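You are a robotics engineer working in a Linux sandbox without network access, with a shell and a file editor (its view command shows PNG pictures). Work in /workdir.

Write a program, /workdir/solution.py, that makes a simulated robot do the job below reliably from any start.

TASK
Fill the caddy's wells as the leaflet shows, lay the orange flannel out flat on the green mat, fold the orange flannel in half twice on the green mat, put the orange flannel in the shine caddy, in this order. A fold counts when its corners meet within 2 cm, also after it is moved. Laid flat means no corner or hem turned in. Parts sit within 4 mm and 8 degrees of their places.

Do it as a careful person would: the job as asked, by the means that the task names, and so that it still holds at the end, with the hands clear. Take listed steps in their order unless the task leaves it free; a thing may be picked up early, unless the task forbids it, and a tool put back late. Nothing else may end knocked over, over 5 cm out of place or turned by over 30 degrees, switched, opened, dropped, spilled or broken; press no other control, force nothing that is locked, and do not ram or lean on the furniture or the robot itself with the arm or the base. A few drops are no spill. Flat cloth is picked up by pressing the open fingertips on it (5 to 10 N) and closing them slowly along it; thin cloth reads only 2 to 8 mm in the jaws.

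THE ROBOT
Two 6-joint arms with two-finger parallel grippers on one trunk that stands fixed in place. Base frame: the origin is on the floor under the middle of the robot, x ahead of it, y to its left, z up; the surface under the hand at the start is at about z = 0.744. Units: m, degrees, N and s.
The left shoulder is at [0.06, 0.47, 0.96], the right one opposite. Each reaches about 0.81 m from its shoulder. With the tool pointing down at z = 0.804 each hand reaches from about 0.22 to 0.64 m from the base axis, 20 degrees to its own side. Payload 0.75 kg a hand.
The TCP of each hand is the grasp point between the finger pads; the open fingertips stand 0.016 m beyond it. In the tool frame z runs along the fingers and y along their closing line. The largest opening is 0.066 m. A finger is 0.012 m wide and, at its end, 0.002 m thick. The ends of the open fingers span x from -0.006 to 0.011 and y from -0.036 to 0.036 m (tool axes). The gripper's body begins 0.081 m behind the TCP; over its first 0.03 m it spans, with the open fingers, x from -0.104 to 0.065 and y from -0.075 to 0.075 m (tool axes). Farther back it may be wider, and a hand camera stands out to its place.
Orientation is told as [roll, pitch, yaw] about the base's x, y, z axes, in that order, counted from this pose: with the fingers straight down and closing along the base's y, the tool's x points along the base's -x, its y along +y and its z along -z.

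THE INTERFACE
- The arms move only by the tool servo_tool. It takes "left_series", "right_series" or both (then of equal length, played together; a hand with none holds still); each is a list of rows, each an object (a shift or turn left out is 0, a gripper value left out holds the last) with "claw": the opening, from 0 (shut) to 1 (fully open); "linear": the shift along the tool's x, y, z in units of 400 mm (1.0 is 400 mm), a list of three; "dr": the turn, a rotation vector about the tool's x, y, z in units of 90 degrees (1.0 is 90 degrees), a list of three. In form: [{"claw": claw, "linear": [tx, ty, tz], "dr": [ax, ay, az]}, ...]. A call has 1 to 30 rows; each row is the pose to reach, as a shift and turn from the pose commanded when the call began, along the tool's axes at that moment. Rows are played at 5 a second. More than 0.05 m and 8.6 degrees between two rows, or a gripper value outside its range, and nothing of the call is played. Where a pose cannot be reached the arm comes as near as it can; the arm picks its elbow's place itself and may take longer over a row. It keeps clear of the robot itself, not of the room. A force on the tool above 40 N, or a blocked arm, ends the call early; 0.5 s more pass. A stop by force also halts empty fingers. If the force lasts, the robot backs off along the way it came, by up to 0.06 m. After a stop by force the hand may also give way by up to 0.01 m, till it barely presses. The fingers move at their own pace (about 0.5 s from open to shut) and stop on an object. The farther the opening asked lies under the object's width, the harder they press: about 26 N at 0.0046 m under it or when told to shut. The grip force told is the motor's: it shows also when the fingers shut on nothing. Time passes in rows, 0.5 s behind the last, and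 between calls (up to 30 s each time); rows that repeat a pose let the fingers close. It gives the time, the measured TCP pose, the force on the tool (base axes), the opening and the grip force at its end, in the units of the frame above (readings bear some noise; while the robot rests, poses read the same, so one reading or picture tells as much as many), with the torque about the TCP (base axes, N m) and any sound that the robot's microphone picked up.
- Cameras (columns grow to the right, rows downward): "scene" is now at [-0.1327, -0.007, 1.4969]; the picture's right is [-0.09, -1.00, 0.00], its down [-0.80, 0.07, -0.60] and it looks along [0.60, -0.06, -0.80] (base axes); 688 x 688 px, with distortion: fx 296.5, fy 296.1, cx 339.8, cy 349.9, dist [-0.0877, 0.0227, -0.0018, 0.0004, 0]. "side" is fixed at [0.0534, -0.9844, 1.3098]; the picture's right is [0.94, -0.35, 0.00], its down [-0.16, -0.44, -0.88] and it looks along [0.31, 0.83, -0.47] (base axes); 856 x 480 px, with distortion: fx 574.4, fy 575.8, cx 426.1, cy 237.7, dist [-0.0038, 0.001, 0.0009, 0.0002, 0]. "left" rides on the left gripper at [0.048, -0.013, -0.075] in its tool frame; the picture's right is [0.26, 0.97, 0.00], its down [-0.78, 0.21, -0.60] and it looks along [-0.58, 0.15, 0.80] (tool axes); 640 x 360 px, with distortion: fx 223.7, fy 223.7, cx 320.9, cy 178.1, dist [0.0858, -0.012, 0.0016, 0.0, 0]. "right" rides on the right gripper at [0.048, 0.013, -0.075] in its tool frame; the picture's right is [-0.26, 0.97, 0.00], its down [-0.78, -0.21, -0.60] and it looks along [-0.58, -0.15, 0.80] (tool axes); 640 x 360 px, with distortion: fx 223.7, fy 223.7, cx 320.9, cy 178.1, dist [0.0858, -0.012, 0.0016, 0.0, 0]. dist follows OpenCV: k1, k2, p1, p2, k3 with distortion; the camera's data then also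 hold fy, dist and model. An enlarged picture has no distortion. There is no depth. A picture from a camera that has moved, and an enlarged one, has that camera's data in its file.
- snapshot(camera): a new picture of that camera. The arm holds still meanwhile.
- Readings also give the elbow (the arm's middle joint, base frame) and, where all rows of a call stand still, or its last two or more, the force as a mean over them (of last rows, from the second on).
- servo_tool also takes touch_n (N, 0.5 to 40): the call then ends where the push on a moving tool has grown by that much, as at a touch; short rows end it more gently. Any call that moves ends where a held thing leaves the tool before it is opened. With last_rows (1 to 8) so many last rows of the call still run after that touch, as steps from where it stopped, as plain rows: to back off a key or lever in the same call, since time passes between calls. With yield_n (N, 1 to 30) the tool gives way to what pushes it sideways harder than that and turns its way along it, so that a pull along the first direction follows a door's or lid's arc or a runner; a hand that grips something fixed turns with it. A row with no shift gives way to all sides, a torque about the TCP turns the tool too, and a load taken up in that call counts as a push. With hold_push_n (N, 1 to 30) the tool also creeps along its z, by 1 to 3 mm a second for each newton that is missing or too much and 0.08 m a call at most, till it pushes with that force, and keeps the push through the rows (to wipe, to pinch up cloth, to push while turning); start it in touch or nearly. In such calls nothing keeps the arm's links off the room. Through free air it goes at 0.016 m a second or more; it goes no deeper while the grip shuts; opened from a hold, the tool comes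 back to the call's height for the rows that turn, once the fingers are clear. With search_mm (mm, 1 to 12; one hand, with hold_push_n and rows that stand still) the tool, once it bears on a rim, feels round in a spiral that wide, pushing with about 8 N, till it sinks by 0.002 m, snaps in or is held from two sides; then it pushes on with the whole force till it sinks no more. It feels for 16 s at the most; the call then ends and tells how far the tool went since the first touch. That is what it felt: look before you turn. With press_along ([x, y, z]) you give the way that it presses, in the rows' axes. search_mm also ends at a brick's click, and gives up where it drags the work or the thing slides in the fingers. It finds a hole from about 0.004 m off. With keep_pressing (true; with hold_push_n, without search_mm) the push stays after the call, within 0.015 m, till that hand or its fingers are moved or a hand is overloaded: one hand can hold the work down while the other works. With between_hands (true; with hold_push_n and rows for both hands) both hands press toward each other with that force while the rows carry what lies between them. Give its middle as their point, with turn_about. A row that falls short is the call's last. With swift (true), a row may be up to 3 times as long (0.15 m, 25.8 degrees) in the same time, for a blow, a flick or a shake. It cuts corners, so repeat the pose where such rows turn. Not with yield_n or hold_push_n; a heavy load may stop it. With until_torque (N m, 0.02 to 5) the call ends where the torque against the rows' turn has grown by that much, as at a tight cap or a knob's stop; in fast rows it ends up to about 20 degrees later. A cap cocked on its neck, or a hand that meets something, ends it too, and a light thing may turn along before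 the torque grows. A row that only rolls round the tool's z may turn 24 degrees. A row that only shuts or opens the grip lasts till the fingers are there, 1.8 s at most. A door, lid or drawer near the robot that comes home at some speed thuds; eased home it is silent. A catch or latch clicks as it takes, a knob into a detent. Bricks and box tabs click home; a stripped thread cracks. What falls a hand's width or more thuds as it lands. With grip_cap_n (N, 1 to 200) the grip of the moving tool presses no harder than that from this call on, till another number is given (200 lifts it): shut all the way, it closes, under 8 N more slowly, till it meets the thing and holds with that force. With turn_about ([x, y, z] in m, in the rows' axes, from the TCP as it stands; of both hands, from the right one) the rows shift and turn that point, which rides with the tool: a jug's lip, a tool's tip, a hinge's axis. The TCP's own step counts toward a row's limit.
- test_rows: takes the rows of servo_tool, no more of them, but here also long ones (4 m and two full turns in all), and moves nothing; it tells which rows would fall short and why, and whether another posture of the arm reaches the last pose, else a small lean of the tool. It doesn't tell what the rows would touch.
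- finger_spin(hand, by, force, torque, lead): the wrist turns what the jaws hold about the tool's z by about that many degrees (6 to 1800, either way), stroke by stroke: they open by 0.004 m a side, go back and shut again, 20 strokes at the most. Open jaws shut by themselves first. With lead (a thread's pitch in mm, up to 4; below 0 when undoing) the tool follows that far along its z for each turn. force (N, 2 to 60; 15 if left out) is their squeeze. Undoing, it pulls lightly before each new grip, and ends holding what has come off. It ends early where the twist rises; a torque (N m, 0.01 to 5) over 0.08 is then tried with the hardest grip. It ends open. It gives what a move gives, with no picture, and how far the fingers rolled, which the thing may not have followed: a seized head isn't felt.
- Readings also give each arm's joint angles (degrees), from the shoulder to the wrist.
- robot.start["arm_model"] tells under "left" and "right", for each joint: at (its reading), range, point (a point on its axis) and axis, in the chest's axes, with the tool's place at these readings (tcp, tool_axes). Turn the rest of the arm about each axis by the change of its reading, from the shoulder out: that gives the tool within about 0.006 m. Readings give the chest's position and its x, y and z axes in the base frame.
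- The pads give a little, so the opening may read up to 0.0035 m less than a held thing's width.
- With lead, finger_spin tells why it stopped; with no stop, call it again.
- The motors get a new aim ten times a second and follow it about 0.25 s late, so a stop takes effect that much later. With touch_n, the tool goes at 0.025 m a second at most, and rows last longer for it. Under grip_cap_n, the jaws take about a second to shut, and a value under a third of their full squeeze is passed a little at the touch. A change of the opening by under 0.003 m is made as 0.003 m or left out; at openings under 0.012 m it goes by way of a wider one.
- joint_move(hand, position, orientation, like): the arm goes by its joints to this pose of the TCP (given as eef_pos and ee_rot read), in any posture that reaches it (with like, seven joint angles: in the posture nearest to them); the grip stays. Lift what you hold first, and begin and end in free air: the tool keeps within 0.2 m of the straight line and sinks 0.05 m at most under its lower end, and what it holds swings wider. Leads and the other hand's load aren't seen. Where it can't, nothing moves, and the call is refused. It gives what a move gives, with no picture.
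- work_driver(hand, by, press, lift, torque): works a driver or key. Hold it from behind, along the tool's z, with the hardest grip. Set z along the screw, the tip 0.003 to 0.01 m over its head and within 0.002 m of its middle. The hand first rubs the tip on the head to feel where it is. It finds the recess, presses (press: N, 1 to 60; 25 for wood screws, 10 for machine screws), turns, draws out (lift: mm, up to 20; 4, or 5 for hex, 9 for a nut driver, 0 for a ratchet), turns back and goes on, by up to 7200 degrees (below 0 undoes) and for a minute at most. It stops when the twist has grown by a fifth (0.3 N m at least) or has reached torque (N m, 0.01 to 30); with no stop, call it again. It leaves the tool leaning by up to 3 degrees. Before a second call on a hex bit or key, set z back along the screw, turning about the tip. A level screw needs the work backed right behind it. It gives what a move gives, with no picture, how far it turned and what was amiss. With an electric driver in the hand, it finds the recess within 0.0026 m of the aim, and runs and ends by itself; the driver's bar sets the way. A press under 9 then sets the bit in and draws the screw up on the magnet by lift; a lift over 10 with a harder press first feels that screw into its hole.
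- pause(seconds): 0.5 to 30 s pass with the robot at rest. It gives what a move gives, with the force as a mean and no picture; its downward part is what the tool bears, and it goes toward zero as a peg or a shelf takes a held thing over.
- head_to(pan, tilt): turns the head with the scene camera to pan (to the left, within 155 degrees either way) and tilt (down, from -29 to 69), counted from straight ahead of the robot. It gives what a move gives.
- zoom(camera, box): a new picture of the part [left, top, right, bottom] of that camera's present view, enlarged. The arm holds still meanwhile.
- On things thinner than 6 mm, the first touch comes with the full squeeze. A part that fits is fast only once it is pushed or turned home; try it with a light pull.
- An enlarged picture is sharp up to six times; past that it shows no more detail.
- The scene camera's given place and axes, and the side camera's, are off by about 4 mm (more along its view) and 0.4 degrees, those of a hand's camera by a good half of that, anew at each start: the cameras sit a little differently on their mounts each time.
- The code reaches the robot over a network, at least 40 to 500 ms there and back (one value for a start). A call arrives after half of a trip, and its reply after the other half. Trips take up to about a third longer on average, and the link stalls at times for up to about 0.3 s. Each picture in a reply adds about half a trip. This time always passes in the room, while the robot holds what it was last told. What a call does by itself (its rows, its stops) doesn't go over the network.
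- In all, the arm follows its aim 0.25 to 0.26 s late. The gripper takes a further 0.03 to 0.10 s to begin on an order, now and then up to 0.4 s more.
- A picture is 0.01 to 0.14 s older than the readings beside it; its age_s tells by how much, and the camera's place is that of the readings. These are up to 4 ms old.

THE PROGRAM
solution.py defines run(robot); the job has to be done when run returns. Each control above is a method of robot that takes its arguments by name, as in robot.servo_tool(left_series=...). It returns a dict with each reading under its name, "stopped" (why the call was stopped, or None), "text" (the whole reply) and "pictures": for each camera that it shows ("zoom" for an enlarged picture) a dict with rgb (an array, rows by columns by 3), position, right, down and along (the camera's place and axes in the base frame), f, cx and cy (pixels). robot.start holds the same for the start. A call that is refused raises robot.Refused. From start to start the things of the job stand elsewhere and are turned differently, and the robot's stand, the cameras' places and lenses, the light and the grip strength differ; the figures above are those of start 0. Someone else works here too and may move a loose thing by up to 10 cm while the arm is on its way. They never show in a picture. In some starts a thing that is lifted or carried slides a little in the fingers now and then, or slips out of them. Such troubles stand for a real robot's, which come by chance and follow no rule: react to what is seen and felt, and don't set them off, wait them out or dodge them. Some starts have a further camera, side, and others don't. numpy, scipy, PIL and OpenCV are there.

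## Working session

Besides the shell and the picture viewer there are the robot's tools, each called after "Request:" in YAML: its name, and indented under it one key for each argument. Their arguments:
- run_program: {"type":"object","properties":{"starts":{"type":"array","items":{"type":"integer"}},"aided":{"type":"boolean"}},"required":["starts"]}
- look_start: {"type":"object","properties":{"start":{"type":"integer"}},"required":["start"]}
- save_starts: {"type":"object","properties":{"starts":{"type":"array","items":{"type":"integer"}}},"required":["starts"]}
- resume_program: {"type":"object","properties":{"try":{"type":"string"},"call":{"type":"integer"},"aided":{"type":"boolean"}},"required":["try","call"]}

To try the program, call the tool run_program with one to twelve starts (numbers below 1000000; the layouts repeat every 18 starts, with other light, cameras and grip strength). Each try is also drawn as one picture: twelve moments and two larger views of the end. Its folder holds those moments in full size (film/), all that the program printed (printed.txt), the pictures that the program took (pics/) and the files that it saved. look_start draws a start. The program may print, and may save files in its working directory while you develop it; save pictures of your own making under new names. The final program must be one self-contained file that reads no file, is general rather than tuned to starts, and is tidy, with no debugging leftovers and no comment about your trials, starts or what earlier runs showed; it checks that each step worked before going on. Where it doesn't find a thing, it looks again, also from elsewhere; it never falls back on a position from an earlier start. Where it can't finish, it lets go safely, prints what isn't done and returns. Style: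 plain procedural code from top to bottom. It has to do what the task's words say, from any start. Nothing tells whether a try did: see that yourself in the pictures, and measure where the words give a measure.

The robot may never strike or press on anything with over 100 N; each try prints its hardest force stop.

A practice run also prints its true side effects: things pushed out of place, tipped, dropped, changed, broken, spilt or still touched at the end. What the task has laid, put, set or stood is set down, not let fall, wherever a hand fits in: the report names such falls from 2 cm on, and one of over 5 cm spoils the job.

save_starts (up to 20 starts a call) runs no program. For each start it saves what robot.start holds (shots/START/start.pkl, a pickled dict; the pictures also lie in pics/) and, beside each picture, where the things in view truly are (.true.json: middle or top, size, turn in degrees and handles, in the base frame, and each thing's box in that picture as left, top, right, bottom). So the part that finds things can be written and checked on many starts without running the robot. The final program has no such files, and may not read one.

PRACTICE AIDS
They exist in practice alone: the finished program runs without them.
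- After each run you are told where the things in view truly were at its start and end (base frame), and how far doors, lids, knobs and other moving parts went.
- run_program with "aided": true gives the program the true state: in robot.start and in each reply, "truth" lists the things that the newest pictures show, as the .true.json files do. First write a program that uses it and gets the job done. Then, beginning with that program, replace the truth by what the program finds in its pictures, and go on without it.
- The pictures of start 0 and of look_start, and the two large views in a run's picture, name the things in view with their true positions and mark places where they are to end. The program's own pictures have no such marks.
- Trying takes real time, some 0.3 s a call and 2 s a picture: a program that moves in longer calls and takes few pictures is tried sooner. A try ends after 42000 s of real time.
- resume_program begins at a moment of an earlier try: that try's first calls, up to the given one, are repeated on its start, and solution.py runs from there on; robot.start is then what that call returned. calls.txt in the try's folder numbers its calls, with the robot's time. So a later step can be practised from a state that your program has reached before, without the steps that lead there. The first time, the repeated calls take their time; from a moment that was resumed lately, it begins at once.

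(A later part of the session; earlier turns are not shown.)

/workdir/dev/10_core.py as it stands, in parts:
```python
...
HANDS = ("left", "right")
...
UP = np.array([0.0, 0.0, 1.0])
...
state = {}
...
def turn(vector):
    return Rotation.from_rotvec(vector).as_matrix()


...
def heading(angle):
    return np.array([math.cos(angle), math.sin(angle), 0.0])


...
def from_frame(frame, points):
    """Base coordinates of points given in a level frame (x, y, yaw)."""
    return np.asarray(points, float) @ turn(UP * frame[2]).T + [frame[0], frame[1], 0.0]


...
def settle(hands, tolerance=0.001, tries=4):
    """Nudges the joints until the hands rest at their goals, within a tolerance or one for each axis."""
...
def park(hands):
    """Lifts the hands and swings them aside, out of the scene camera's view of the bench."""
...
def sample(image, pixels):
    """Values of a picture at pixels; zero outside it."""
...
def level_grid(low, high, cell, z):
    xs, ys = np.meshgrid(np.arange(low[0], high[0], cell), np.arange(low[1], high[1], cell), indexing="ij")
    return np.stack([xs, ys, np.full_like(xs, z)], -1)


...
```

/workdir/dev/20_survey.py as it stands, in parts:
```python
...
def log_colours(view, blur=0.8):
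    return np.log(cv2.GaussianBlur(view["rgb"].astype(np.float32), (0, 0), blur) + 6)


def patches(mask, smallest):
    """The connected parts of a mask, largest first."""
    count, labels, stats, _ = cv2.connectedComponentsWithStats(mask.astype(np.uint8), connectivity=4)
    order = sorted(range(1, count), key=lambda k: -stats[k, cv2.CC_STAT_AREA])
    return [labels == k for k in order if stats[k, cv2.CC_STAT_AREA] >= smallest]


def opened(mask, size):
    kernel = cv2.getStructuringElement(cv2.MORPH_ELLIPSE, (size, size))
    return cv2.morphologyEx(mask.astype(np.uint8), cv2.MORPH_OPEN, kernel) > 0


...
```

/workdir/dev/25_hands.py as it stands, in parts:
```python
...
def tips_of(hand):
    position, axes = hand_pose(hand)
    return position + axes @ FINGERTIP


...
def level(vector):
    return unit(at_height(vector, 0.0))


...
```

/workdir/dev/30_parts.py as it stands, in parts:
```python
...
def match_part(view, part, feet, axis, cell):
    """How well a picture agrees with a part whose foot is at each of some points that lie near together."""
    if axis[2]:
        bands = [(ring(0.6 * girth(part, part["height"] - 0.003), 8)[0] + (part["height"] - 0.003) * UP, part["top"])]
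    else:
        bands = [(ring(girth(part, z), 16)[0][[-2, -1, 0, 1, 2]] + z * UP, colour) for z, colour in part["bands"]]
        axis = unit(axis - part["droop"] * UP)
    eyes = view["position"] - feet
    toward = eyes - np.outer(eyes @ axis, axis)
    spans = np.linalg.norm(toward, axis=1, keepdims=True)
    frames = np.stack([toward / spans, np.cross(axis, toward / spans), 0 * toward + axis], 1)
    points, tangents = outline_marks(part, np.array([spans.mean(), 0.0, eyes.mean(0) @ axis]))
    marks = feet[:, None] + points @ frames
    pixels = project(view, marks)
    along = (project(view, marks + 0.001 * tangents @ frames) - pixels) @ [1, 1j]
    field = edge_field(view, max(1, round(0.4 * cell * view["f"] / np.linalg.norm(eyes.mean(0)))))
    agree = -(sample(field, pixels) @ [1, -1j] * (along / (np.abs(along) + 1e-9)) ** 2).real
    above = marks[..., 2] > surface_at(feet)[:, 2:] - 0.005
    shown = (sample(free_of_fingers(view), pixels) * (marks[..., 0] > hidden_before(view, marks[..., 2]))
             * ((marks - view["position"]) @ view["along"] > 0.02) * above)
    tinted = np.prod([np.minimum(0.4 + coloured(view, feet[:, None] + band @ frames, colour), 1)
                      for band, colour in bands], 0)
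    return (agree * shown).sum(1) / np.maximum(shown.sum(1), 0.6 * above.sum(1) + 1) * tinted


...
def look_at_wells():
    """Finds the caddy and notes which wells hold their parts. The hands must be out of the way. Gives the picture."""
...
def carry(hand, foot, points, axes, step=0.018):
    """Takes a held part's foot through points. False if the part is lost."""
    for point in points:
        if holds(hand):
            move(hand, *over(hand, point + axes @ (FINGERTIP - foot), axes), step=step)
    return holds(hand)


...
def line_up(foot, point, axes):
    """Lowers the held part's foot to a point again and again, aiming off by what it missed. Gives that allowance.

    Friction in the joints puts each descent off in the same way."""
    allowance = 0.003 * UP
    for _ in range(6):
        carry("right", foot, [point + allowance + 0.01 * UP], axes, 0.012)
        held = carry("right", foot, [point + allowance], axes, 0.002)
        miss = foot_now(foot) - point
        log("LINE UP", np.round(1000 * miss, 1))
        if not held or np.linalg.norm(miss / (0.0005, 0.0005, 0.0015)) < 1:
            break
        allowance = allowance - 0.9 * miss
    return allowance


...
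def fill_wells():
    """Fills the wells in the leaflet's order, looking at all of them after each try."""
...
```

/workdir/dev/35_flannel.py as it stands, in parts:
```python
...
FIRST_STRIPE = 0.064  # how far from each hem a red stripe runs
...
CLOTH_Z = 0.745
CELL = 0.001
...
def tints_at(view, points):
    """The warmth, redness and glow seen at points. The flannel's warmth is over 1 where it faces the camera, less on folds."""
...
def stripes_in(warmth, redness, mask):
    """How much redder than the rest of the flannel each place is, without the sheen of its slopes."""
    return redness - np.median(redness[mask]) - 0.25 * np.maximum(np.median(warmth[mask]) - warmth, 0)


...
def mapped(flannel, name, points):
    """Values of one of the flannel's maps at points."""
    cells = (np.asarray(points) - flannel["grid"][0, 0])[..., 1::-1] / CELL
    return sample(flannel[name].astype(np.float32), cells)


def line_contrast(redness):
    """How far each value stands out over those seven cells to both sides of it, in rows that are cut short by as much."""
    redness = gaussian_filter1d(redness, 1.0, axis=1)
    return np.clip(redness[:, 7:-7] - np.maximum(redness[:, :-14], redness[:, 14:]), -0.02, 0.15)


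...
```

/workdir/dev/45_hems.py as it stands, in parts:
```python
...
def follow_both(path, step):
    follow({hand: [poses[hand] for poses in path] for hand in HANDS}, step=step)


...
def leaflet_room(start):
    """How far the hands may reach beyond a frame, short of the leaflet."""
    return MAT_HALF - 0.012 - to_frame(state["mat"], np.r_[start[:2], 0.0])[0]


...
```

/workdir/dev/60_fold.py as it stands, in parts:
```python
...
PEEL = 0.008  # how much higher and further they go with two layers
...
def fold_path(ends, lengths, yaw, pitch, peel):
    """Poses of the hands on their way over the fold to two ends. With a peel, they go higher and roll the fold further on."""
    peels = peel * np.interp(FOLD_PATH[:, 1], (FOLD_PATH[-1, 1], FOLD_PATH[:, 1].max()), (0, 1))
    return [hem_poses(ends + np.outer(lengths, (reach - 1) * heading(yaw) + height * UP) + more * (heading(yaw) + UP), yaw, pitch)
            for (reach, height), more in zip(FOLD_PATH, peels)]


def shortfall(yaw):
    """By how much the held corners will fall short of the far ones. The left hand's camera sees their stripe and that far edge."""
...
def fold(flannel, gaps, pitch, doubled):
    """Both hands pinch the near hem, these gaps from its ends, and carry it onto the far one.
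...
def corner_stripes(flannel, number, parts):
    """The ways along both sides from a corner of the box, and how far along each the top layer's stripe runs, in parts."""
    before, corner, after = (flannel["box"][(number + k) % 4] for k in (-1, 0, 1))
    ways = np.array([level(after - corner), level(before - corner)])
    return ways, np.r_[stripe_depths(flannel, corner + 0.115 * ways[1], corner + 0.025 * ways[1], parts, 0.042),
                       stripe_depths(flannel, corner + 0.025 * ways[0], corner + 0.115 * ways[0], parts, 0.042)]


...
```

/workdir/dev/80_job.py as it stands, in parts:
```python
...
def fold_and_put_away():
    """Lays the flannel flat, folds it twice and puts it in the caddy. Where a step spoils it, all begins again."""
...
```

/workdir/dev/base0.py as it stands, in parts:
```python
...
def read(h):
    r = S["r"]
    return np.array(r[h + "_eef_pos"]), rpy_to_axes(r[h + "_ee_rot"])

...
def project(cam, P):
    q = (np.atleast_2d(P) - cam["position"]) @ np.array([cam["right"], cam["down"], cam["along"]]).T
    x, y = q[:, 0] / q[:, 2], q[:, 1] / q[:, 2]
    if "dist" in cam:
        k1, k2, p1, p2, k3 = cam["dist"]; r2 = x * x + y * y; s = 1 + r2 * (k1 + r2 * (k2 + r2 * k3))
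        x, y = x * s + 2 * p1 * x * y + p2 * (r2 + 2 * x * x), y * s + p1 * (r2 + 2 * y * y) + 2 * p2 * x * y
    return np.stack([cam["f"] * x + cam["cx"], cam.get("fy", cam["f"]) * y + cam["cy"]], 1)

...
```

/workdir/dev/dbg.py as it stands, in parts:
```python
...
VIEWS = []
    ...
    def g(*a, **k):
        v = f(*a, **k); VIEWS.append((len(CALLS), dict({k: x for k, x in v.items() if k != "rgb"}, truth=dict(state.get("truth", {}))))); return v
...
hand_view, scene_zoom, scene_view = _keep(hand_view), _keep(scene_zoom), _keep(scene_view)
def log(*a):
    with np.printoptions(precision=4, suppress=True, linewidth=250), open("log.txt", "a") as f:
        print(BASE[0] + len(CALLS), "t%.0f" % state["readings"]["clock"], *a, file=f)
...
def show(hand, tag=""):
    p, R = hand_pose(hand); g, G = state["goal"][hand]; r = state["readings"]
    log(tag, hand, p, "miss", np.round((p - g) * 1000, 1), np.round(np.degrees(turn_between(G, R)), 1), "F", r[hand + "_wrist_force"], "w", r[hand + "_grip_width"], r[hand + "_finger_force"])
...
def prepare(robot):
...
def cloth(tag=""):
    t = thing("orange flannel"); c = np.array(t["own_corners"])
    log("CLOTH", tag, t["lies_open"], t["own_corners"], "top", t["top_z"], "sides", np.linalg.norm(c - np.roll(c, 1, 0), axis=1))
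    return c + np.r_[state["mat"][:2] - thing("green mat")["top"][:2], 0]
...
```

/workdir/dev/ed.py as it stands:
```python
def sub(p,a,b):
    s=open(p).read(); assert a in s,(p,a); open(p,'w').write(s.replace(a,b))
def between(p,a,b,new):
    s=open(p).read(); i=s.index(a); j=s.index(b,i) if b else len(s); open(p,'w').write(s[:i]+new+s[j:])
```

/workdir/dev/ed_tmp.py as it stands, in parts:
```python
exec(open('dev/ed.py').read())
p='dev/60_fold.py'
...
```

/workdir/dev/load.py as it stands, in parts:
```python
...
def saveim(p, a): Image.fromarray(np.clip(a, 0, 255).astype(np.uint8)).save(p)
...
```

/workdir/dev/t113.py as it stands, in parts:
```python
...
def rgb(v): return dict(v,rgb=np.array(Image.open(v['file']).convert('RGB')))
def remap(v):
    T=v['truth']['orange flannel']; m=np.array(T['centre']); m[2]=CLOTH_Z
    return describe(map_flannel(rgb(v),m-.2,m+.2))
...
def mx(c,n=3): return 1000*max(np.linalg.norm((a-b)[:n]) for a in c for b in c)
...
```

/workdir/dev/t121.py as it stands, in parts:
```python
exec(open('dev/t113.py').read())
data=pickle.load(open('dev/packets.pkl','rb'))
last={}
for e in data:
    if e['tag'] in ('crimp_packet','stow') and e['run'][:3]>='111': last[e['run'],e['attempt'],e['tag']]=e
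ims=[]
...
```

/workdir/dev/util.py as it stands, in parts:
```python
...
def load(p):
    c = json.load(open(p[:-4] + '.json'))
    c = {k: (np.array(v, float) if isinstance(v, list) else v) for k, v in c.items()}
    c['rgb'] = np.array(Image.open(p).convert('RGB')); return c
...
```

```bash
cd /workdir && cat > /tmp/p.py <<'E'
exec(open('dev/ed.py').read())
p='dev/30_parts.py'
sub(p,'''    for _ in range(6):
        carry("right", foot, [point + allowance + 0.01''','''    for gain in [0.85] + [0.4] * 11:
        carry("right", foot, [point + allowance + 0.01''')
sub(p,'(0.0005, 0.0005, 0.0015)','(0.0006, 0.0006, 0.002)')
sub(p,'allowance - 0.9 * miss','allowance - gain * miss')
E
python3 /tmp/p.py
python3 dev/t120.py | tail -45
```

```text
111/14.0  -41  12 -40  12 -54   9 | d  14   1 | after   4  14   6 | mat   4  13  12 | tray   3   8  10
111/26.0  -41  10 -40  11 -43  11 | d   3   1 | after  -4   5   7 | mat  -5   4  11 | tray  -7   2   3
111/31.0  -42  12 -49   6 -45   8 | d  -4  -7 | after  -5 -15 -17 | mat  -5 -17 -19 | tray  -4 -22 -21
111/35.0  -43  13 -44  11 -53   0 | d   9  -1 | after   1  12   5 | mat   2  13   9 | tray   1   9  10
111/7.0   -32  12 -29  12 -40   9 | d  11   3 | after   1   2   2 | mat   2   5   2 | tray   1  -3   3
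112/1.0   -33  12 -30  12 -36  12 | d   6   3 | after   0   2  -2 | mat   0   2   2 | tray  -1   1   4
112/12.0  -39  12 -37  13 -39  13 | d   2   2 | after  -3  -0  -9 | mat  -2  -1  -5 | tray  -3  -6  -7
112/14.0  -33  12 -32  13 -43  11 | d  11   1 | after   2  16  13 | mat   2  16  15 | tray  -0   7  12
112/20.0  -27  12 -29  11 -45   6 | d  16  -2 | after   2   9   0 | mat   3  10  17 | tray   0  -2   3
112/22.0  -41  11 -36  12 -45  11 | d   9   5 | after   1   4   4 | mat   2   4   8 | tray  -2  -1  -2
112/24.0  -39  12 -38  13 -42  10 | d   4   1 | after  -4   1   2 | mat  -4   3   4 | tray  -3  -1   1
112/3.0   -25  12 -27  13 -37  10 | d  10  -2 | after   2   4  -4 | mat   1   6   7 | tray   0   1   3
112/31.0  -37  12 -37  12 -46  10 | d   9   0 | after   1   7  -5 | mat   2  11   3 | tray   0   7   1
112/35.0  -53   9 -49  10 -46  12 | d  -3   4 | after   8  12   5 | mat   8  13   9 | tray   7  10  14
112/5.0   -32  11 -31  13 -43  11 | d  12   1 | after  -1  -1   0 | mat  -1   1   6 | tray  -1  -5  -1
112/7.0   -39  12 -38  10 -38  10 | d   0   1 | after  -0  -3  -4 | mat  -0  -1  -1 | tray  -2  -8  -4
112/9.0   -50  11 -50  12 -63   0 | d  13   0 | after  -1   5  -1 | mat   0   7   6 | tray  -2 -12 -10
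119/1.0   -48  12 -42  13 -43  12 | d   1   6 | after  -2  -2 -108 | mat  -1   1 -112 | tray nan nan nan
119/1.1   -39  13 -36  12 -29  11 | d  -7   3 | after  -5  -7 -15 | mat  -1  -2 -12 | tray  -3  -8 -15
119/12.0  -32  11 -33  14 -36  13 | d   3  -1 | after  -2  -1 -13 | mat  -2  -2  -5 | tray nan nan nan
119/12.1  -30  11 -33  13 -33  12 | d   0  -3 | after  -5 -12 -24 | mat  -5 -12 -17 | tray  -5 -14 -12
119/16.0  -40  12 -38  13 -36  11 | d  -2   2 | after  -6 -11  -4 | mat  -6 -10  -1 | tray nan nan nan
119/16.1  -41  11 -38  13 -41  10 | d   3   3 | after  -2  -2   9 | mat  -2  -1   7 | tray  -2   2   7
119/20.0  -31  12 -32  10 -35  11 | d   3  -1 | after   1  -1  -3 | mat   1  -0   0 | tray nan nan nan
119/20.1  -35  13 -34  13 -42  13 | d   8   1 | after  -3   2 -10 | mat  -1   3   1 | tray  -2   1   1
119/26.0  -39  13 -38  13 -46   6 | d   8   1 | after  -6  -2  -5 | mat  -4   6   7 | tray nan nan nan
119/26.1  -32  13 -36  13 -43   9 | d   7  -4 | after  -3  -9  -8 | mat  -1  -2   4 | tray  -4 -19  -9
119/3.0   -56  12 -50  10 -29  10 | d -21   6 | after   8   2 -19 | mat   8   6 -12 | tray nan nan nan
119/3.1   -33  13 -34   8 -23   6 | d -11  -1 | after   3 -26  -2 | mat   4 -10  -2 | tray   1 -14  -8
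119/35.0  -33  12 -32  13 -38   8 | d   6   1 | after -13  -2  -3 | mat -14  -2   1 | tray nan nan nan
119/35.1  -34  11 -32  12 -49   7 | d  17   2 | after  -8  12  -0 | mat  -7  14  17 | tray  -8  12  16
119/5.0   -32  11 -33  12 -40  10 | d   7  -1 | after  -4 -10   4 | mat  -4  -5   7 | tray nan nan nan
119/5.1   -27   9 -31  12 -37  10 | d   6  -4 | after  -4  -4 -15 | mat  -1  -3  -6 | tray  -3 -13 -12
119/7.0   -40   5 -39  11 -41   6 | d   2   1 | after  -2 -15 -17 | mat  -2 -15 -17 | tray nan nan nan
119/7.2   -58  12 -56  10 -47   4 | d  -9   2 | after   6   7 -17 | mat   6   8  -9 | tray   2   1  -8
119/9.0   -60   2 -47   3 -47   9 | d   0  13 | after  -1  -4 -66 | mat  -1   3 -12 | tray nan nan nan
119/9.1   -38  11 -36   7 -31   8 | d  -5   2 | after  -2  -9  -9 | mat  -2  -4  -1 | tray  -3  -6  -6
[0, 2] 3 [ 0.7704 -1.1401] 6.340274305352689 8.923633553526448
[0, 2] 4 [ 0.6509 -0.31  ] 5.100777444136692 7.359639529091172
[0, 1, 2] 3 [ 0.8463  1.2359 -2.1807] 5.434293204412328 8.923633553526448
[0, 1, 2] 4 [ 0.7258  1.2198 -1.337 ] 3.9530238382665823 7.359639529091172
```

View /workdir/pics/m.png

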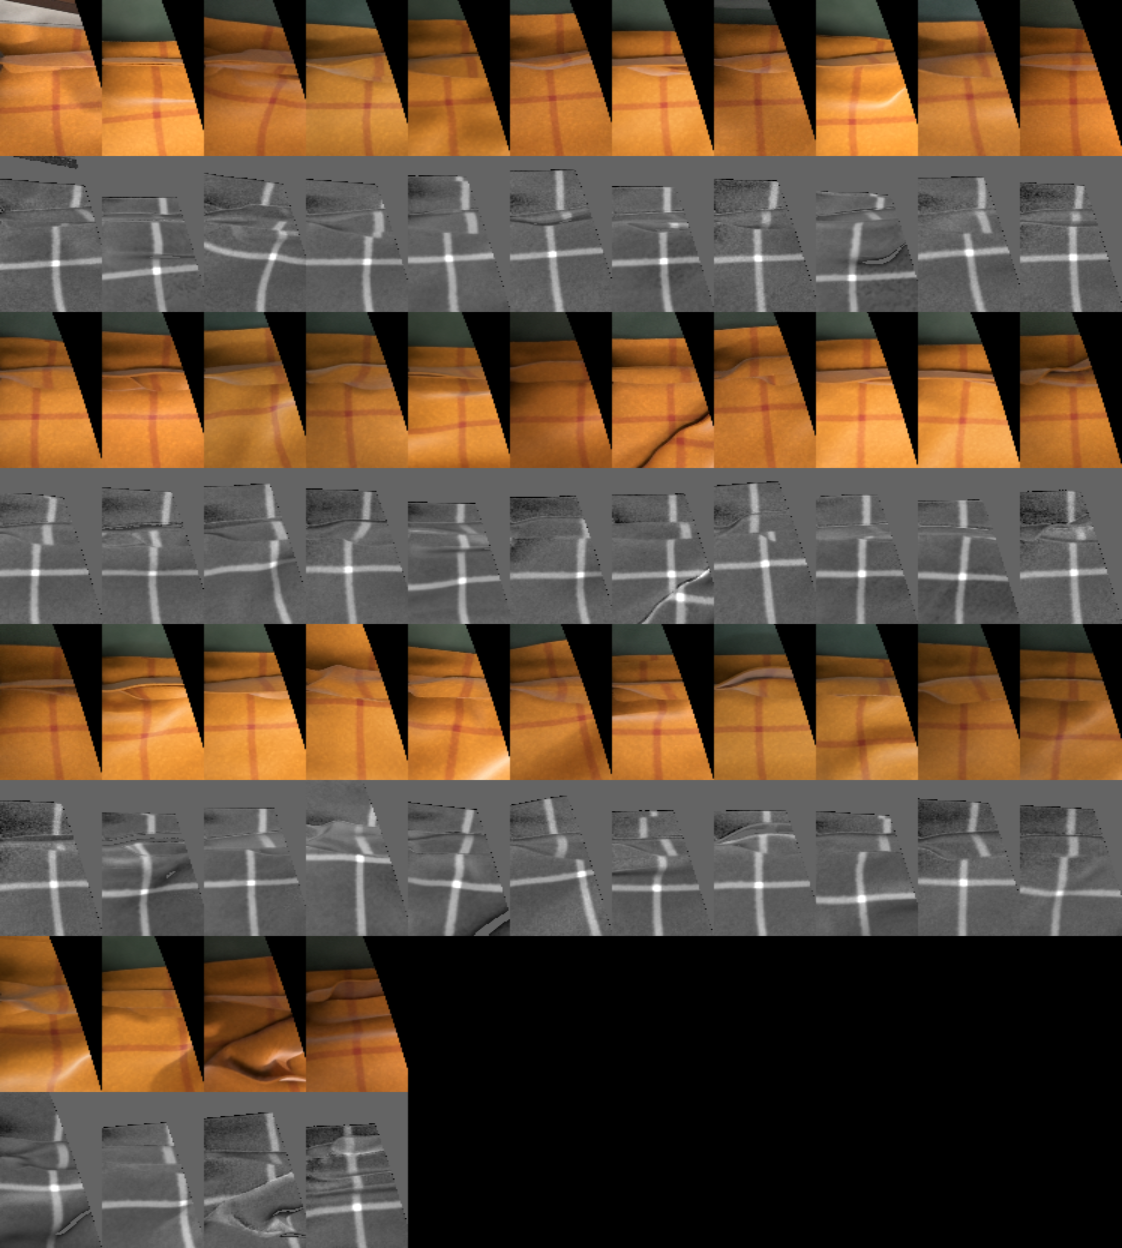

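```bash
cd /workdir && cat > /tmp/p.py <<'E'
exec(open('dev/ed.py').read())
p='dev/60_fold.py'
between(p,'def shortfall(yaw)','def fold(flannel','''def shortfall(view, frame):
    """By how much the held corners will fall short of the far ones, as their stripe and that far edge show."""
    grid = level_grid((-0.075, -0.05), (0.06, -0.02), CELL, CLOTH_Z)
    warmth, redness, _ = tints_at(view, from_frame(frame, grid))
    reaches, is_cloth = grid[:, 0, 0], warmth > 0.5
    if is_cloth.mean() < 0.3:
        return 0.0
    edge = np.median(reaches[(opened(~is_cloth, 5) & (reaches > 0.004)[:, None] | (reaches > 0.055)[:, None]).argmax(0)])
    contrast = line_contrast(stripes_in(warmth, redness, is_cloth).T)[:, reaches[7:-7] < -0.018]
    stripe = np.median([reaches[7 + part.mean(0).argmax()] for part in np.array_split(contrast, 3)])
    return edge - stripe - 0.07


def sidestep(view, frame):
    """How far to the left the held corners have to go, so that the stripe that runs over the fold lies on itself."""
    grid = level_grid((-0.075, -0.07), (0.04, -0.002), CELL, CLOTH_Z + 0.004)
    warmth, redness, _ = tints_at(view, from_frame(frame, grid))
    is_cloth = warmth > 0.5
    if is_cloth.mean() < 0.3:
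        return 0.0
    contrast = line_contrast(stripes_in(warmth, redness, is_cloth) * is_cloth) * is_cloth[:, 7:-7]
    profiles = np.array([contrast[rows].sum(0) / max(is_cloth[rows].sum(0).max(), 5)
                         for rows in (slice(0, 25), slice(35, 60), slice(85, 115))])
    clear = profiles.max(1) > 0.035
    behind, held, lying = np.where(clear, grid[0, 7 + profiles.argmax(1), 1], -0.058)  # there the picture ends
    return 0.8 * (lying - held + 1.5 * (behind - held) + 0.0045) * clear[:2].all()


def lay_on_corners(ends, lengths, yaw, pitch):
    """Takes the held hem over the fold again till the left hand's camera shows it over the far one.

    Just pulling it there would drag the whole flannel."""
    peel = PEEL
    for tolerance in (0.0045, 0.005, 0.006, 0.008):
        view, frame = hand_view("left"), np.r_[tips_of("left")[:2], yaw]
        VIEWS[-1][1]["tag"] = "s laid"; cloth("laid")
        short = np.clip(shortfall(view, frame), -0.02, np.clip(leaflet_room(ends[0]) - 0.018, 0.0, 0.015))
        aside = np.clip(sidestep(view, frame), -0.012, 0.012)
        log("MISFIT short %.1f aside %.1f" % (1000 * short, 1000 * aside))
        if max(abs(short), abs(aside)) < tolerance:
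            return
        pivot, angle = ends[0] - lengths[0] * heading(yaw), aside / lengths[0]
        ends = pivot + (ends - pivot) @ turn(UP * angle).T + short * heading(yaw)
        yaw, peel = yaw + angle / 2, np.clip(peel + 1.5 * short, -0.015, 0.035)
        path = fold_path(ends, lengths, yaw, pitch, peel)
        follow_both(path[-2:1:-1] + path[3:], 0.015)
        settle(HANDS, 0.0015, 2)


''')
E
python3 /tmp/p.py; sed -n 1,70p dev/45_hems.py | grep -n "def hem_poses" ; grep -n "def hem_poses" -A12 dev/45_hems.py; grep -n "def opened\|def patches\|def filled\|def log_colours" -A7 dev/20_survey.py
cat > dev/e60.py <<'E'

def REDO(attempt): return False

@guarded
def run(robot):
    prepare(robot)
    fill_wells()
    park(HANDS)
    fold_and_put_away()
    look_at_wells()
E
```

```text
64:def hem_poses(points, yaw, pitch):
64:def hem_poses(points, yaw, pitch):
65-    """Poses of the hands that hold a hem at two points, with their jaws along a bearing."""
66-    return side_by_side({hand: (point, yaw - SIDE[hand] * np.sign(pitch) * math.pi / 2,
67-                                -SIDE[hand] * abs(pitch) * heading(yaw + math.pi / 2)) for hand, point in zip(HANDS, points)})
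68-
69-
70-def hem_hold(place, reach, height, hold):
71-    """Poses of the hands at a height over the mat and so far beyond a place. The hold is their span and their pitch."""
72-    return hem_poses(from_frame(place, [[reach, SIDE[hand] * hold[0] / 2, MAT_Z + height] for hand in HANDS]), place[2], hold[1])
73-
74-
75-def follow_both(path, step):
76-    follow({hand: [poses[hand] for poses in path] for hand in HANDS}, step=step)
13:def log_colours(view, blur=0.8):
14-    return np.log(cv2.GaussianBlur(view["rgb"].astype(np.float32), (0, 0), blur) + 6)
15-
16-
17:def patches(mask, smallest):
18-    """The connected parts of a mask, largest first."""
19-    count, labels, stats, _ = cv2.connectedComponentsWithStats(mask.astype(np.uint8), connectivity=4)
20-    order = sorted(range(1, count), key=lambda k: -stats[k, cv2.CC_STAT_AREA])
21-    return [labels == k for k in order if stats[k, cv2.CC_STAT_AREA] >= smallest]
22-
23-
24:def opened(mask, size):
25-    kernel = cv2.getStructuringElement(cv2.MORPH_ELLIPSE, (size, size))
26-    return cv2.morphologyEx(mask.astype(np.uint8), cv2.MORPH_OPEN, kernel) > 0
27-
28-
29:def filled(mask):
30-    outlines, _ = cv2.findContours(mask.astype(np.uint8), cv2.RETR_EXTERNAL, cv2.CHAIN_APPROX_SIMPLE)
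31-    return cv2.drawContours(np.zeros(mask.shape, np.uint8), outlines, -1, 1, cv2.FILLED) > 0
32-
33-
34-def bench_colour(colours):
35-    """The most common pale, nearly grey colour among these."""
36-    colours = colours.reshape(-1, 3)
```

```bash
cd /workdir && cat > dev/t123.py <<'E'
exec(open('dev/t113.py').read())
data=pickle.load(open('dev/packets.pkl','rb'))
def top_tip(g,v,k,thr=0.012,size=7):
    b=g['box']; ways=np.array([level(b[(k+1)%4]-b[k]),level(b[k-1]-b[k])])
    uv=level_grid((-.016,-.016),(.05,.05),.0004,0)[...,:2]; pts=b[k]+uv@ways
    m=cv2.GaussianBlur(sample(log_colours(v,.5)[...,:2].mean(-1),project(v,pts)),(0,0),1.0)
    gr=np.hypot(*np.gradient(m))
    smooth=opened((gr<thr)&(mapped(g,'mask',pts)>.5),size)
    ps=patches(smooth,50)
    inner=uv.min(-1)>0.025
    top=max(ps,key=lambda p:(p&inner).sum())
    i=uv[top].sum(1).argmin()
    return pts[top][i],top,gr,pts,ways
def outer(g,k,ways):
    near=g['outline'][np.linalg.norm(g['outline']-g['box'][k],axis=1)<.045]
    return np.array([near[(near@(np.array([math.cos(a),math.sin(a)])@ways)).argmin()] for a in np.radians([15,45,75])])
if sys.argv[0].endswith('t123.py'):
  last={}
  for e in data:
    if e['tag'] in ('crimp_packet','stow') and e['run'][:3]>='111': last[e['run'],e['attempt'],e['tag']]=e
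  ims=[]
  for e in sorted(last.values(),key=lambda e:-mx(e['c'])):
    state.update(e['st']); v=rgb(e['view']); c=e['c']; g=remap(e['view']); b=g['box']; k=np.linalg.norm(b-np.median(c,0),axis=1).argmin()
    tip,top,gr,pts,ways=top_tip(g,v,k,float(sys.argv[1]),int(sys.argv[2])); o=outer(g,k,ways)
    p=c+(c-v['position'])*((c[:,2]-CLOTH_Z)/(v['position'][2]-c[:,2]))[:,None]
    w,d=corner_stripes(g,k,1); st=b[k]+(d-FIRST_STRIPE+.004)@w
    U=lambda x:np.linalg.lstsq(ways.T,(x-b[k]).T,rcond=None)[0].T
    print('%-9s %-5s true %3.0f img %3.0f meas %3.0f stripe %3.0f | tip-L4 %s st-L4 %s noise %.4f'%('%s.%d'%(e['run'],e['attempt']),e['tag'][:5],mx(c),mx(p),mx(np.r_[o,[tip]]),mx(np.r_[o,[st]]),np.round(1000*(U(tip)-U(p[3]))),np.round(1000*(U(st)-U(p[3]))),np.median(gr[top])))
    im=sample(v['rgb'],project(v,pts)); ed=np.repeat(np.clip(gr*8000,0,255)[...,None],3,2).astype(np.uint8); ed[top,2]=120
    for a,col in zip((U(np.r_[p,o,[tip]])+.016)/.0004,((0,0,255),(0,200,0),(0,255,255),(255,0,0))+((255,0,255),)*3+((255,255,0),)): cv2.circle(ed,(int(a[1]),int(a[0])),2,col,-1)
    cv2.putText(ed,'%s %.0f'%(e['run'],mx(c)),(2,12),0,.4,(255,255,0),1,cv2.LINE_AA)
    ims.append(ed)
  k=10; ims+=[ims[0]*0]*(-len(ims)%k)
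  saveim('pics/m.png',np.vstack([np.hstack(ims[i:i+k]) for i in range(0,len(ims),k)]))
E
python3 dev/t123.py 0.012 9
```

```text
119/1.0   crimp true 185 img 189 meas   8 stripe   8 | tip-L4 [-146. -109.] st-L4 [-145. -113.] noise 0.0053
119/35.1  crimp true  33 img  32 meas  18 stripe  16 | tip-L4 [2. 2.] st-L4 [ 0. -5.] noise 0.0048
111/31.0  stow  true  32 img  35 meas  39 stripe  36 | tip-L4 [1. 6.] st-L4 [ 7. -5.] noise 0.0051
119/3.1   crimp true  30 img  30 meas  23 stripe  23 | tip-L4 [3. 2.] st-L4 [-2.  6.] noise 0.0056
119/35.1  stow  true  30 img  28 meas  16 stripe  16 | tip-L4 [2. 1.] st-L4 [ -2. -10.] noise 0.0048
119/35.0  crimp true  27 img  23 meas  14 stripe  14 | tip-L4 [2. 2.] st-L4 [ 5. -5.] noise 0.0048
111/31.0  crimp true  27 img  28 meas  32 stripe  30 | tip-L4 [1. 5.] st-L4 [ 7. -5.] noise 0.0051
119/7.2   stow  true  26 img  32 meas  21 stripe   9 | tip-L4 [  8. -15.] st-L4 [ -2. -25.] noise 0.0045
119/26.1  stow  true  25 img  19 meas  22 stripe  22 | tip-L4 [3. 1.] st-L4 [ 3. -7.] noise 0.0028
119/3.1   stow  true  24 img  24 meas  23 stripe  23 | tip-L4 [0. 7.] st-L4 [-0.  4.] noise 0.0056
119/1.1   stow  true  24 img  26 meas  26 stripe  13 | tip-L4 [ 7. -6.] st-L4 [-7. -9.] noise 0.0052
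119/26.1  crimp true  23 img  20 meas  21 stripe  19 | tip-L4 [1. 2.] st-L4 [-2.  6.] noise 0.0030
119/7.2   crimp true  23 img  27 meas  24 stripe  12 | tip-L4 [ 5. -6.] st-L4 [  1. -18.] noise 0.0050
112/35.0  stow  true  23 img  18 meas  25 stripe  25 | tip-L4 [2. 0.] st-L4 [-3. -6.] noise 0.0044
119/3.0   crimp true  23 img  25 meas  29 stripe  19 | tip-L4 [1. 6.] st-L4 [ 1. -5.] noise 0.0055
112/20.0  crimp true  23 img  17 meas  19 stripe  19 | tip-L4 [1. 2.] st-L4 [-1. -6.] noise 0.0036
112/31.0  crimp true  22 img  19 meas  26 stripe  15 | tip-L4 [ 8. -2.] st-L4 [ -4. -14.] noise 0.0049
119/1.1   crimp true  21 img  23 meas  19 stripe  10 | tip-L4 [ 2. -9.] st-L4 [-11.  -6.] noise 0.0052
112/14.0  stow  true  21 img   9 meas  16 stripe  16 | tip-L4 [ 5. -2.] st-L4 [  6. -10.] noise 0.0050
119/12.1  crimp true  21 img  24 meas  26 stripe  21 | tip-L4 [2. 3.] st-L4 [  7. -10.] noise 0.0047
112/14.0  crimp true  21 img  16 meas  10 stripe   7 | tip-L4 [ 4. -4.] st-L4 [  4. -11.] noise 0.0054
112/31.0  stow  true  20 img  18 meas  21 stripe  12 | tip-L4 [1. 6.] st-L4 [ -2. -15.] noise 0.0049
112/22.0  stow  true  19 img  19 meas  16 stripe   5 | tip-L4 [ 6. -4.] st-L4 [ -0. -21.] noise 0.0043
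112/35.0  crimp true  18 img  17 meas  18 stripe  17 | tip-L4 [2. 1.] st-L4 [-1. -5.] noise 0.0049
112/12.0  crimp true  18 img  17 meas  11 stripe  10 | tip-L4 [4. 3.] st-L4 [10. -4.] noise 0.0046
111/14.0  stow  true  18 img  12 meas  13 stripe  14 | tip-L4 [ 4. -2.] st-L4 [ 5. -5.] noise 0.0051
112/20.0  stow  true  18 img  15 meas  20 stripe  23 | tip-L4 [2. 0.] st-L4 [ -0. -14.] noise 0.0032
119/12.1  stow  true  17 img  22 meas  24 stripe  21 | tip-L4 [0. 4.] st-L4 [ 3. -7.] noise 0.0044
111/35.0  stow  true  17 img   7 meas  18 stripe  18 | tip-L4 [ 3. -1.] st-L4 [  5. -11.] noise 0.0044
111/26.0  crimp true  17 img  18 meas  12 stripe  12 | tip-L4 [2. 2.] st-L4 [4. 8.] noise 0.0030
111/35.0  crimp true  17 img   6 meas  10 stripe  10 | tip-L4 [2. 1.] st-L4 [ 6. -6.] noise 0.0049
119/5.1   stow  true  17 img  21 meas  22 stripe  11 | tip-L4 [ 2. -1.] st-L4 [  7. -14.] noise 0.0052
111/7.0   crimp true  17 img  17 meas  17 stripe  16 | tip-L4 [2. 3.] st-L4 [ 3. -3.] noise 0.0053
119/9.0   crimp true  17 img  19 meas  26 stripe  16 | tip-L4 [11.  0.] st-L4 [ 2. -5.] noise 0.0054
112/7.0   stow  true  17 img  20 meas  21 stripe  21 | tip-L4 [4. 0.] st-L4 [ 3. -8.] noise 0.0049
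119/20.0  crimp true  16 img  14 meas  15 stripe  12 | tip-L4 [1. 1.] st-L4 [ 0. -5.] noise 0.0035
111/14.0  crimp true  16 img  14 meas  16 stripe  15 | tip-L4 [ 3. -3.] st-L4 [ 2. -9.] noise 0.0055
112/22.0  crimp true  16 img   7 meas   9 stripe   6 | tip-L4 [2. 2.] st-L4 [-2. -4.] noise 0.0047
119/5.0   crimp true  16 img  13 meas  15 stripe  15 | tip-L4 [2. 4.] st-L4 [6. 0.] noise 0.0056
112/3.0   stow  true  16 img  11 meas  11 stripe  12 | tip-L4 [1. 2.] st-L4 [ 1. -6.] noise 0.0056
119/9.1   crimp true  16 img  14 meas  15 stripe  14 | tip-L4 [2. 1.] st-L4 [-1.  1.] noise 0.0058
112/7.0   crimp true  16 img  15 meas  16 stripe  15 | tip-L4 [2. 1.] st-L4 [ 2. -2.] noise 0.0054
112/3.0   crimp true  15 img  12 meas  13 stripe  12 | tip-L4 [1. 1.] st-L4 [ 1. -4.] noise 0.0056
111/7.0   stow  true  15 img  15 meas  18 stripe  18 | tip-L4 [3. 2.] st-L4 [-0. -3.] noise 0.0048
112/1.0   stow  true  15 img  11 meas  11 stripe  12 | tip-L4 [1. 2.] st-L4 [  4. -10.] noise 0.0052
112/12.0  stow  true  15 img  19 meas  19 stripe  14 | tip-L4 [-0.  2.] st-L4 [  6. -12.] noise 0.0042
112/9.0   stow  true  14 img  19 meas  21 stripe  10 | tip-L4 [2. 1.] st-L4 [  7. -18.] noise 0.0051
119/20.1  stow  true  14 img  13 meas  11 stripe  10 | tip-L4 [2. 1.] st-L4 [  7. -10.] noise 0.0033
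119/20.1  crimp true  14 img   8 meas   9 stripe   9 | tip-L4 [2. 1.] st-L4 [ 7. -4.] noise 0.0035
112/9.0   crimp true  14 img   6 meas  13 stripe  13 | tip-L4 [3. 1.] st-L4 [ 5. -5.] noise 0.0059
119/5.1   crimp true  14 img  14 meas  15 stripe  13 | tip-L4 [ 2. -0.] st-L4 [  4. -10.] noise 0.0055
112/1.0   crimp true  13 img   9 meas  11 stripe  10 | tip-L4 [3. 3.] st-L4 [ 2. -1.] noise 0.0052
111/26.0  stow  true  13 img  13 meas   3 stripe  14 | tip-L4 [-5.  3.] st-L4 [ 4. 10.] noise 0.0029
119/9.1   stow  true  13 img  11 meas  36 stripe  36 | tip-L4 [1. 2.] st-L4 [ 6. -6.] noise 0.0054
112/24.0  crimp true  12 img  11 meas   9 stripe  12 | tip-L4 [3. 5.] st-L4 [6. 6.] noise 0.0052
119/26.0  crimp true  11 img  10 meas   5 stripe   9 | tip-L4 [-0.  2.] st-L4 [3. 7.] noise 0.0030
119/16.0  crimp true  11 img  11 meas   9 stripe   9 | tip-L4 [5. 1.] st-L4 [6. 4.] noise 0.0052
112/24.0  stow  true  10 img  11 meas  16 stripe  16 | tip-L4 [2. 3.] st-L4 [7. 3.] noise 0.0051
119/16.1  stow  true  10 img   7 meas  10 stripe  13 | tip-L4 [ 9. -0.] st-L4 [ 9. -5.] noise 0.0053
119/16.1  crimp true   9 img  10 meas  14 stripe  10 | tip-L4 [9. 4.] st-L4 [6. 8.] noise 0.0052
119/12.0  crimp true   9 img  10 meas  10 stripe   9 | tip-L4 [3. 2.] st-L4 [ 8. -2.] noise 0.0048
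112/5.0   crimp true   7 img   7 meas   8 stripe  10 | tip-L4 [2. 2.] st-L4 [6. 3.] noise 0.0056
112/5.0   stow  true   6 img   8 meas   7 stripe   9 | tip-L4 [2. 2.] st-L4 [ 7. -0.] noise 0.0054
```

View /workdir/pics/m.png

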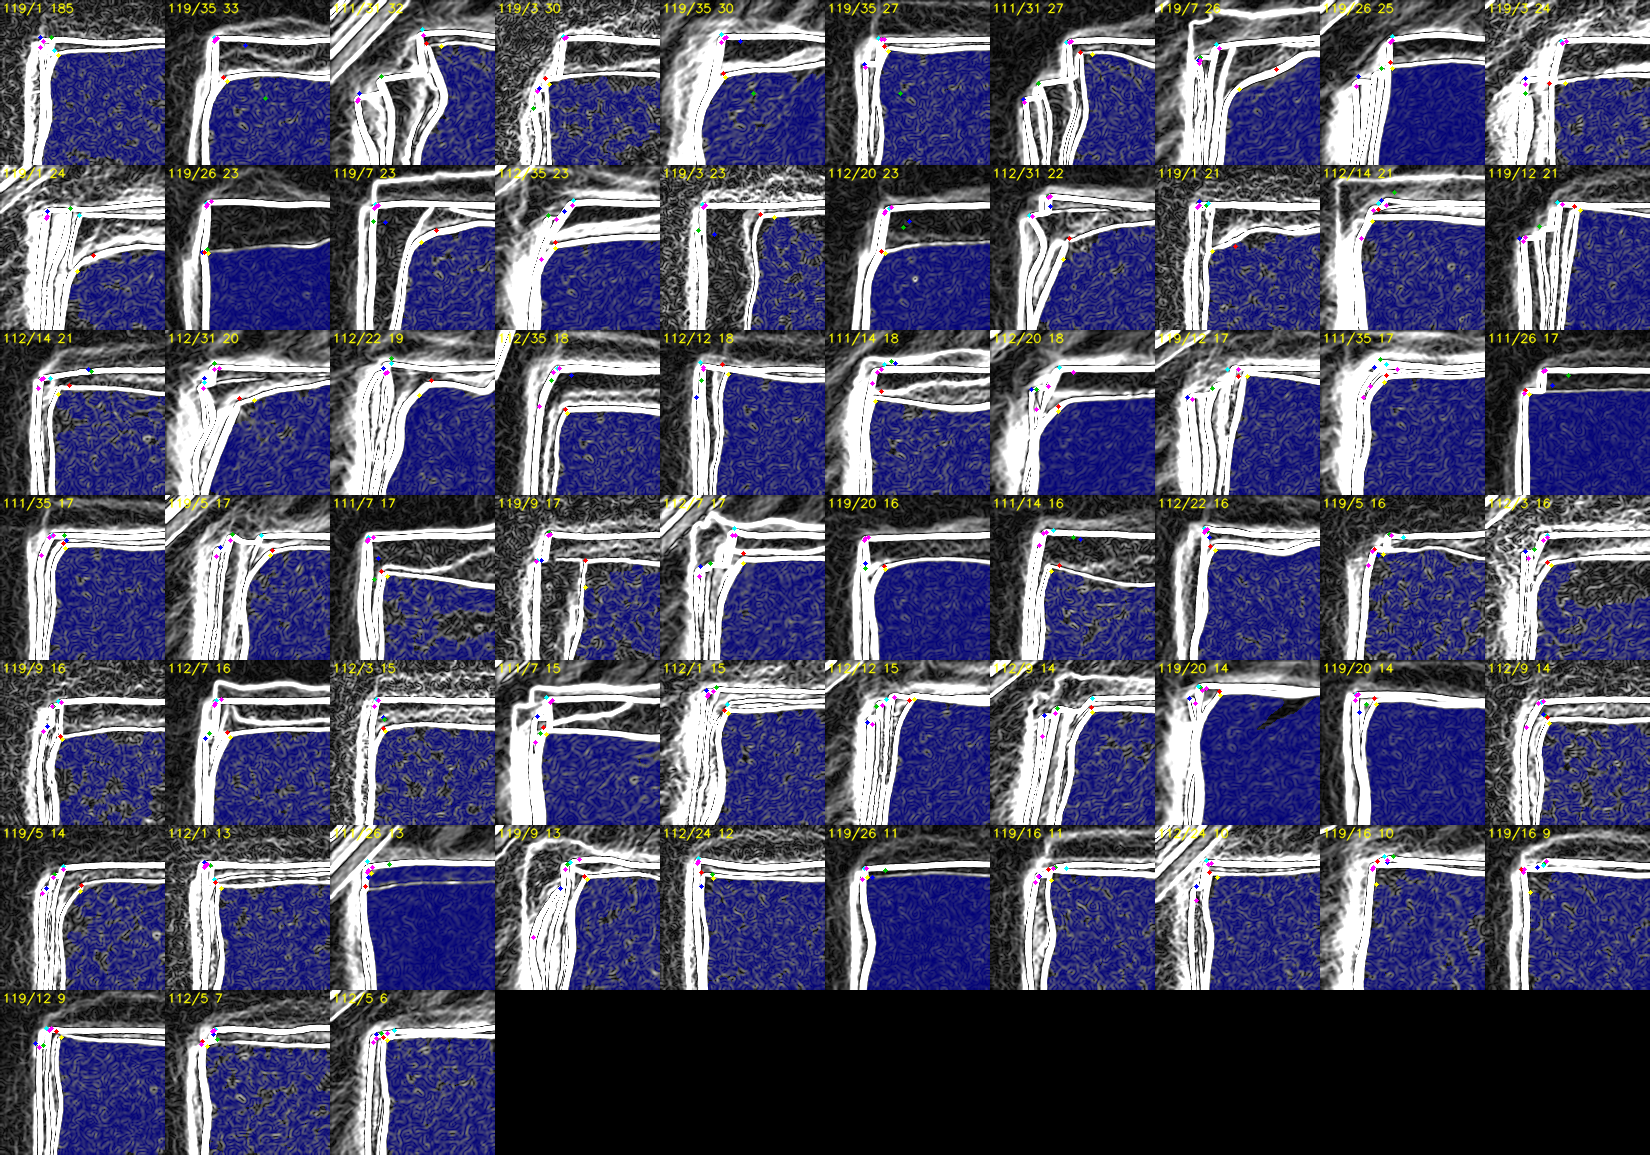

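```bash
cd /workdir && cat > dev/t124.py <<'E'
exec(open('dev/t123.py').read())
A={}
for e in data:
    if e['run'][:3]>='111': A.setdefault((e['run'],e['attempt']),{})[e['tag']]=e
def creases(g,v):
    b=g['box']; ways=np.array([level(b[1]-b[0]),level(b[3]-b[0])])
    uv=level_grid((.022,.022),(g['sides'][1]-.022,g['sides'][0]-.022),.0004,0)[...,:2]; pts=b[0]+uv@ways
    m=cv2.GaussianBlur(sample(log_colours(v,.5)[...,:2].mean(-1),project(v,pts)),(0,0),1.0)
    return [(np.abs(np.gradient(m)).min(0)>t).sum()*.16 for t in (.012,.02)]
for key,d in A.items():
    if 'crimp_strip' not in d: continue
    e=d['crimp_strip']; state.update(e['st']); v=rgb(e['view']); c=e['c']; g=remap(e['view']); s='%-9s'%('%s.%d'%key)
    for k,pair in ((3,c[[0,1]]),(0,c[[3,2]])):
        tip,top,gr,pts,ways=top_tip(g,v,k,.012,9); o=outer(g,k,ways)
        s+=' | true %3.0f (%3.0f %3.0f %3.0f) meas %3.0f'%(mx(pair),*(1000*(pair[1]-pair[0])),mx(np.r_[o,[tip]]))
    if 'crimp_packet' in d:
        e=d['crimp_packet']; c=e['c']; s+=' | final %3.0f (12: %2.0f 34: %3.0f) creases %s'%(mx(c),mx(c[:2]),mx(c[2:]),np.round(creases(remap(e['view']),rgb(e['view']))))
    print(s)
E
python3 dev/t124.py
```

```text
111/14.0  | true   7 (  6   3   0) meas   9 | true  10 ( 10   0  -1) meas   2 | final  16 (12:  5 34:  14) creases [116.  20.]
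111/26.0  | true   7 ( -5  -4   3) meas   7 | true   8 ( -4  -5   4) meas   2 | final  17 (12:  7 34:  11) creases [16.  7.]
111/31.0  | true  12 ( -8  -8   3) meas  20 | true  13 ( -5  -6  11) meas   9 | final  27 (12:  8 34:   7) creases [83. 17.]
111/35.0  | true  10 (  1  -3  10) meas   3 | true  15 ( 12  -9   0) meas  16 | final  17 (12:  3 34:   5) creases [101.  24.]
111/7.0   | true   7 ( -2   5   5) meas   5 | true  13 ( -2   4  12) meas   3 | final  17 (12:  9 34:  15) creases [99. 22.]
112/1.0   | true   8 ( -2   2   7) meas  12 | true   2 (  1  -1   2) meas  19 | final  13 (12:  4 34:   1) creases [90. 19.]
112/12.0  | true   9 ( -4  -7   3) meas   3 | true  20 (  7 -14  12) meas  30 | final  18 (12:  7 34:   9) creases [56. 12.]
112/14.0  | true  14 ( -4   0  13) meas   4 | true  16 ( -4  -3  15) meas   4 | final  21 (12:  5 34:  11) creases [96. 21.]
112/20.0  | true   2 (  1   2   1) meas   6 | true   2 (  2   0   1) meas   3 | final  23 (12:  4 34:  20) creases [44.  9.]
112/22.0  | true   6 (  1  -3   5) meas   2 | true  20 ( -3  -9  18) meas  16 | final  16 (12:  3 34:  12) creases [75. 15.]
112/24.0  | true   8 ( -6  -4   3) meas   8 | true   6 ( -4  -4   3) meas   5 | final  12 (12:  6 34:   6) creases [62. 13.]
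112/3.0   | true  10 (  0   3  10) meas  15 | true  10 ( -3   0  10) meas  29 | final  15 (12:  2 34:  13) creases [108.  20.]
112/31.0  | true  11 (  1  -7   9) meas   5 | true  14 ( 11  -9  -2) meas  14 | final  22 (12:  5 34:  17) creases [95. 19.]
112/35.0  | true  10 (  9   4   0) meas  21 | true  13 ( 12  -2   3) meas   5 | final  18 (12:  9 34:  17) creases [121.  37.]
112/5.0   | true   4 (  0   4   2) meas   5 | true   7 (  4  -5  -2) meas  10 | final   7 (12:  2 34:   7) creases [85. 16.]
112/7.0   | true  10 ( -2  -1  10) meas   3 | true  15 ( -4 -13   6) meas  13 | final  16 (12:  3 34:  14) creases [103.  26.]
112/9.0   | true   9 ( -3  -1   8) meas   6 | true  14 ( 12  -6  -5) meas  12 | final  14 (12:  2 34:   6) creases [116.  24.]
119/1.0   | true  11 (  2  -3  10) meas   6 | true  15 ( 14  -4   1) meas   3 | final 185 (12:  5 34: 182) creases [991. 573.]
119/1.1   | true   8 ( -4   3   6) meas  15 | true   9 (  8   0   5) meas   9 | final  21 (12:  3 34:  20) creases [82. 15.]
119/12.0  | true   6 ( -2   5   3) meas   2 | true  10 (  0  -2  10) meas  25 | final   9 (12:  3 34:   4) creases [59. 16.]
119/12.1  | true  10 ( -4   6   7) meas   6 | true  21 ( -3  -5  20) meas  17 | final  21 (12:  8 34:   6) creases [53. 13.]
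119/16.0  | true   7 ( -6  -3   0) meas  10 | true   3 ( -3  -1  -1) meas   6 | final  11 (12:  7 34:  10) creases [55. 16.]
119/16.1  | true   2 ( -2  -1   0) meas   4 | true  19 (-15  -8   9) meas  25 | final   9 (12:  3 34:   8) creases [58. 13.]
119/20.0  | true  10 ( -2   3   9) meas   3 | true   4 (  0   3   2) meas   3 | final  16 (12:  3 34:  16) creases [27.  7.]
119/20.1  | true  11 ( -6  -5   8) meas   2 | true   9 (  4  -7   5) meas  13 | final  14 (12:  5 34:   9) creases [25.  8.]
119/26.0  | true   7 ( -6  -2   4) meas   6 | true  11 ( -6  -9   2) meas   2 | final  11 (12:  5 34:   5) creases [18.  8.]
119/26.1  | true   8 ( -2  -2   8) meas   2 | true  12 ( -1   0  12) meas  16 | final  23 (12:  2 34:  23) creases [28. 11.]
119/3.0   | true  11 (  8  -1   8) meas   5 | true  18 ( 11  -5  14) meas  25 | final  23 (12:  8 34:  20) creases [129.  23.]
119/3.1   | true   2 ( -1   1   1) meas  11 | true   8 ( -6   0   5) meas  26 | final  30 (12:  8 34:  18) creases [108.  20.]
119/35.0  | true  18 (-10  15   1) meas  22 | true  10 ( -2  -9   3) meas  14 | final  27 (12: 18 34:   9) creases [69. 15.]
119/35.1  | true  25 ( -6  24   2) meas  27 | true  11 ( -1   3  11) meas   5 | final  33 (12: 22 34:  18) creases [105.  19.]
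119/5.0   | true   9 ( -3  -8   0) meas   9 | true  25 (-17 -17  -7) meas  21 | final  16 (12:  9 34:  14) creases [59. 15.]
119/5.1   | true   9 ( -4  -3   7) meas  11 | true  17 (  4  -6  15) meas  27 | final  14 (12:  6 34:  11) creases [90. 17.]
119/7.0   | true  14 ( -1  11   8) meas  14 | true   9 ( -1   1   9) meas   9
119/7.2   | true   9 (  7  -1   6) meas   3 | true  23 ( 13  -9  17) meas   4 | final  23 (12:  6 34:  23) creases [112.  15.]
119/9.0   | true  10 (  3  -9   1) meas   4 | true  22 (  5 -13  17) meas  26 | final  17 (12: 12 34:  17) creases [127.  21.]
119/9.1   | true  12 ( -4 -11   1) meas  12 | true  25 (-12 -13  18) meas  24 | final  16 (12:  8 34:  16) creases [100.  17.]
```

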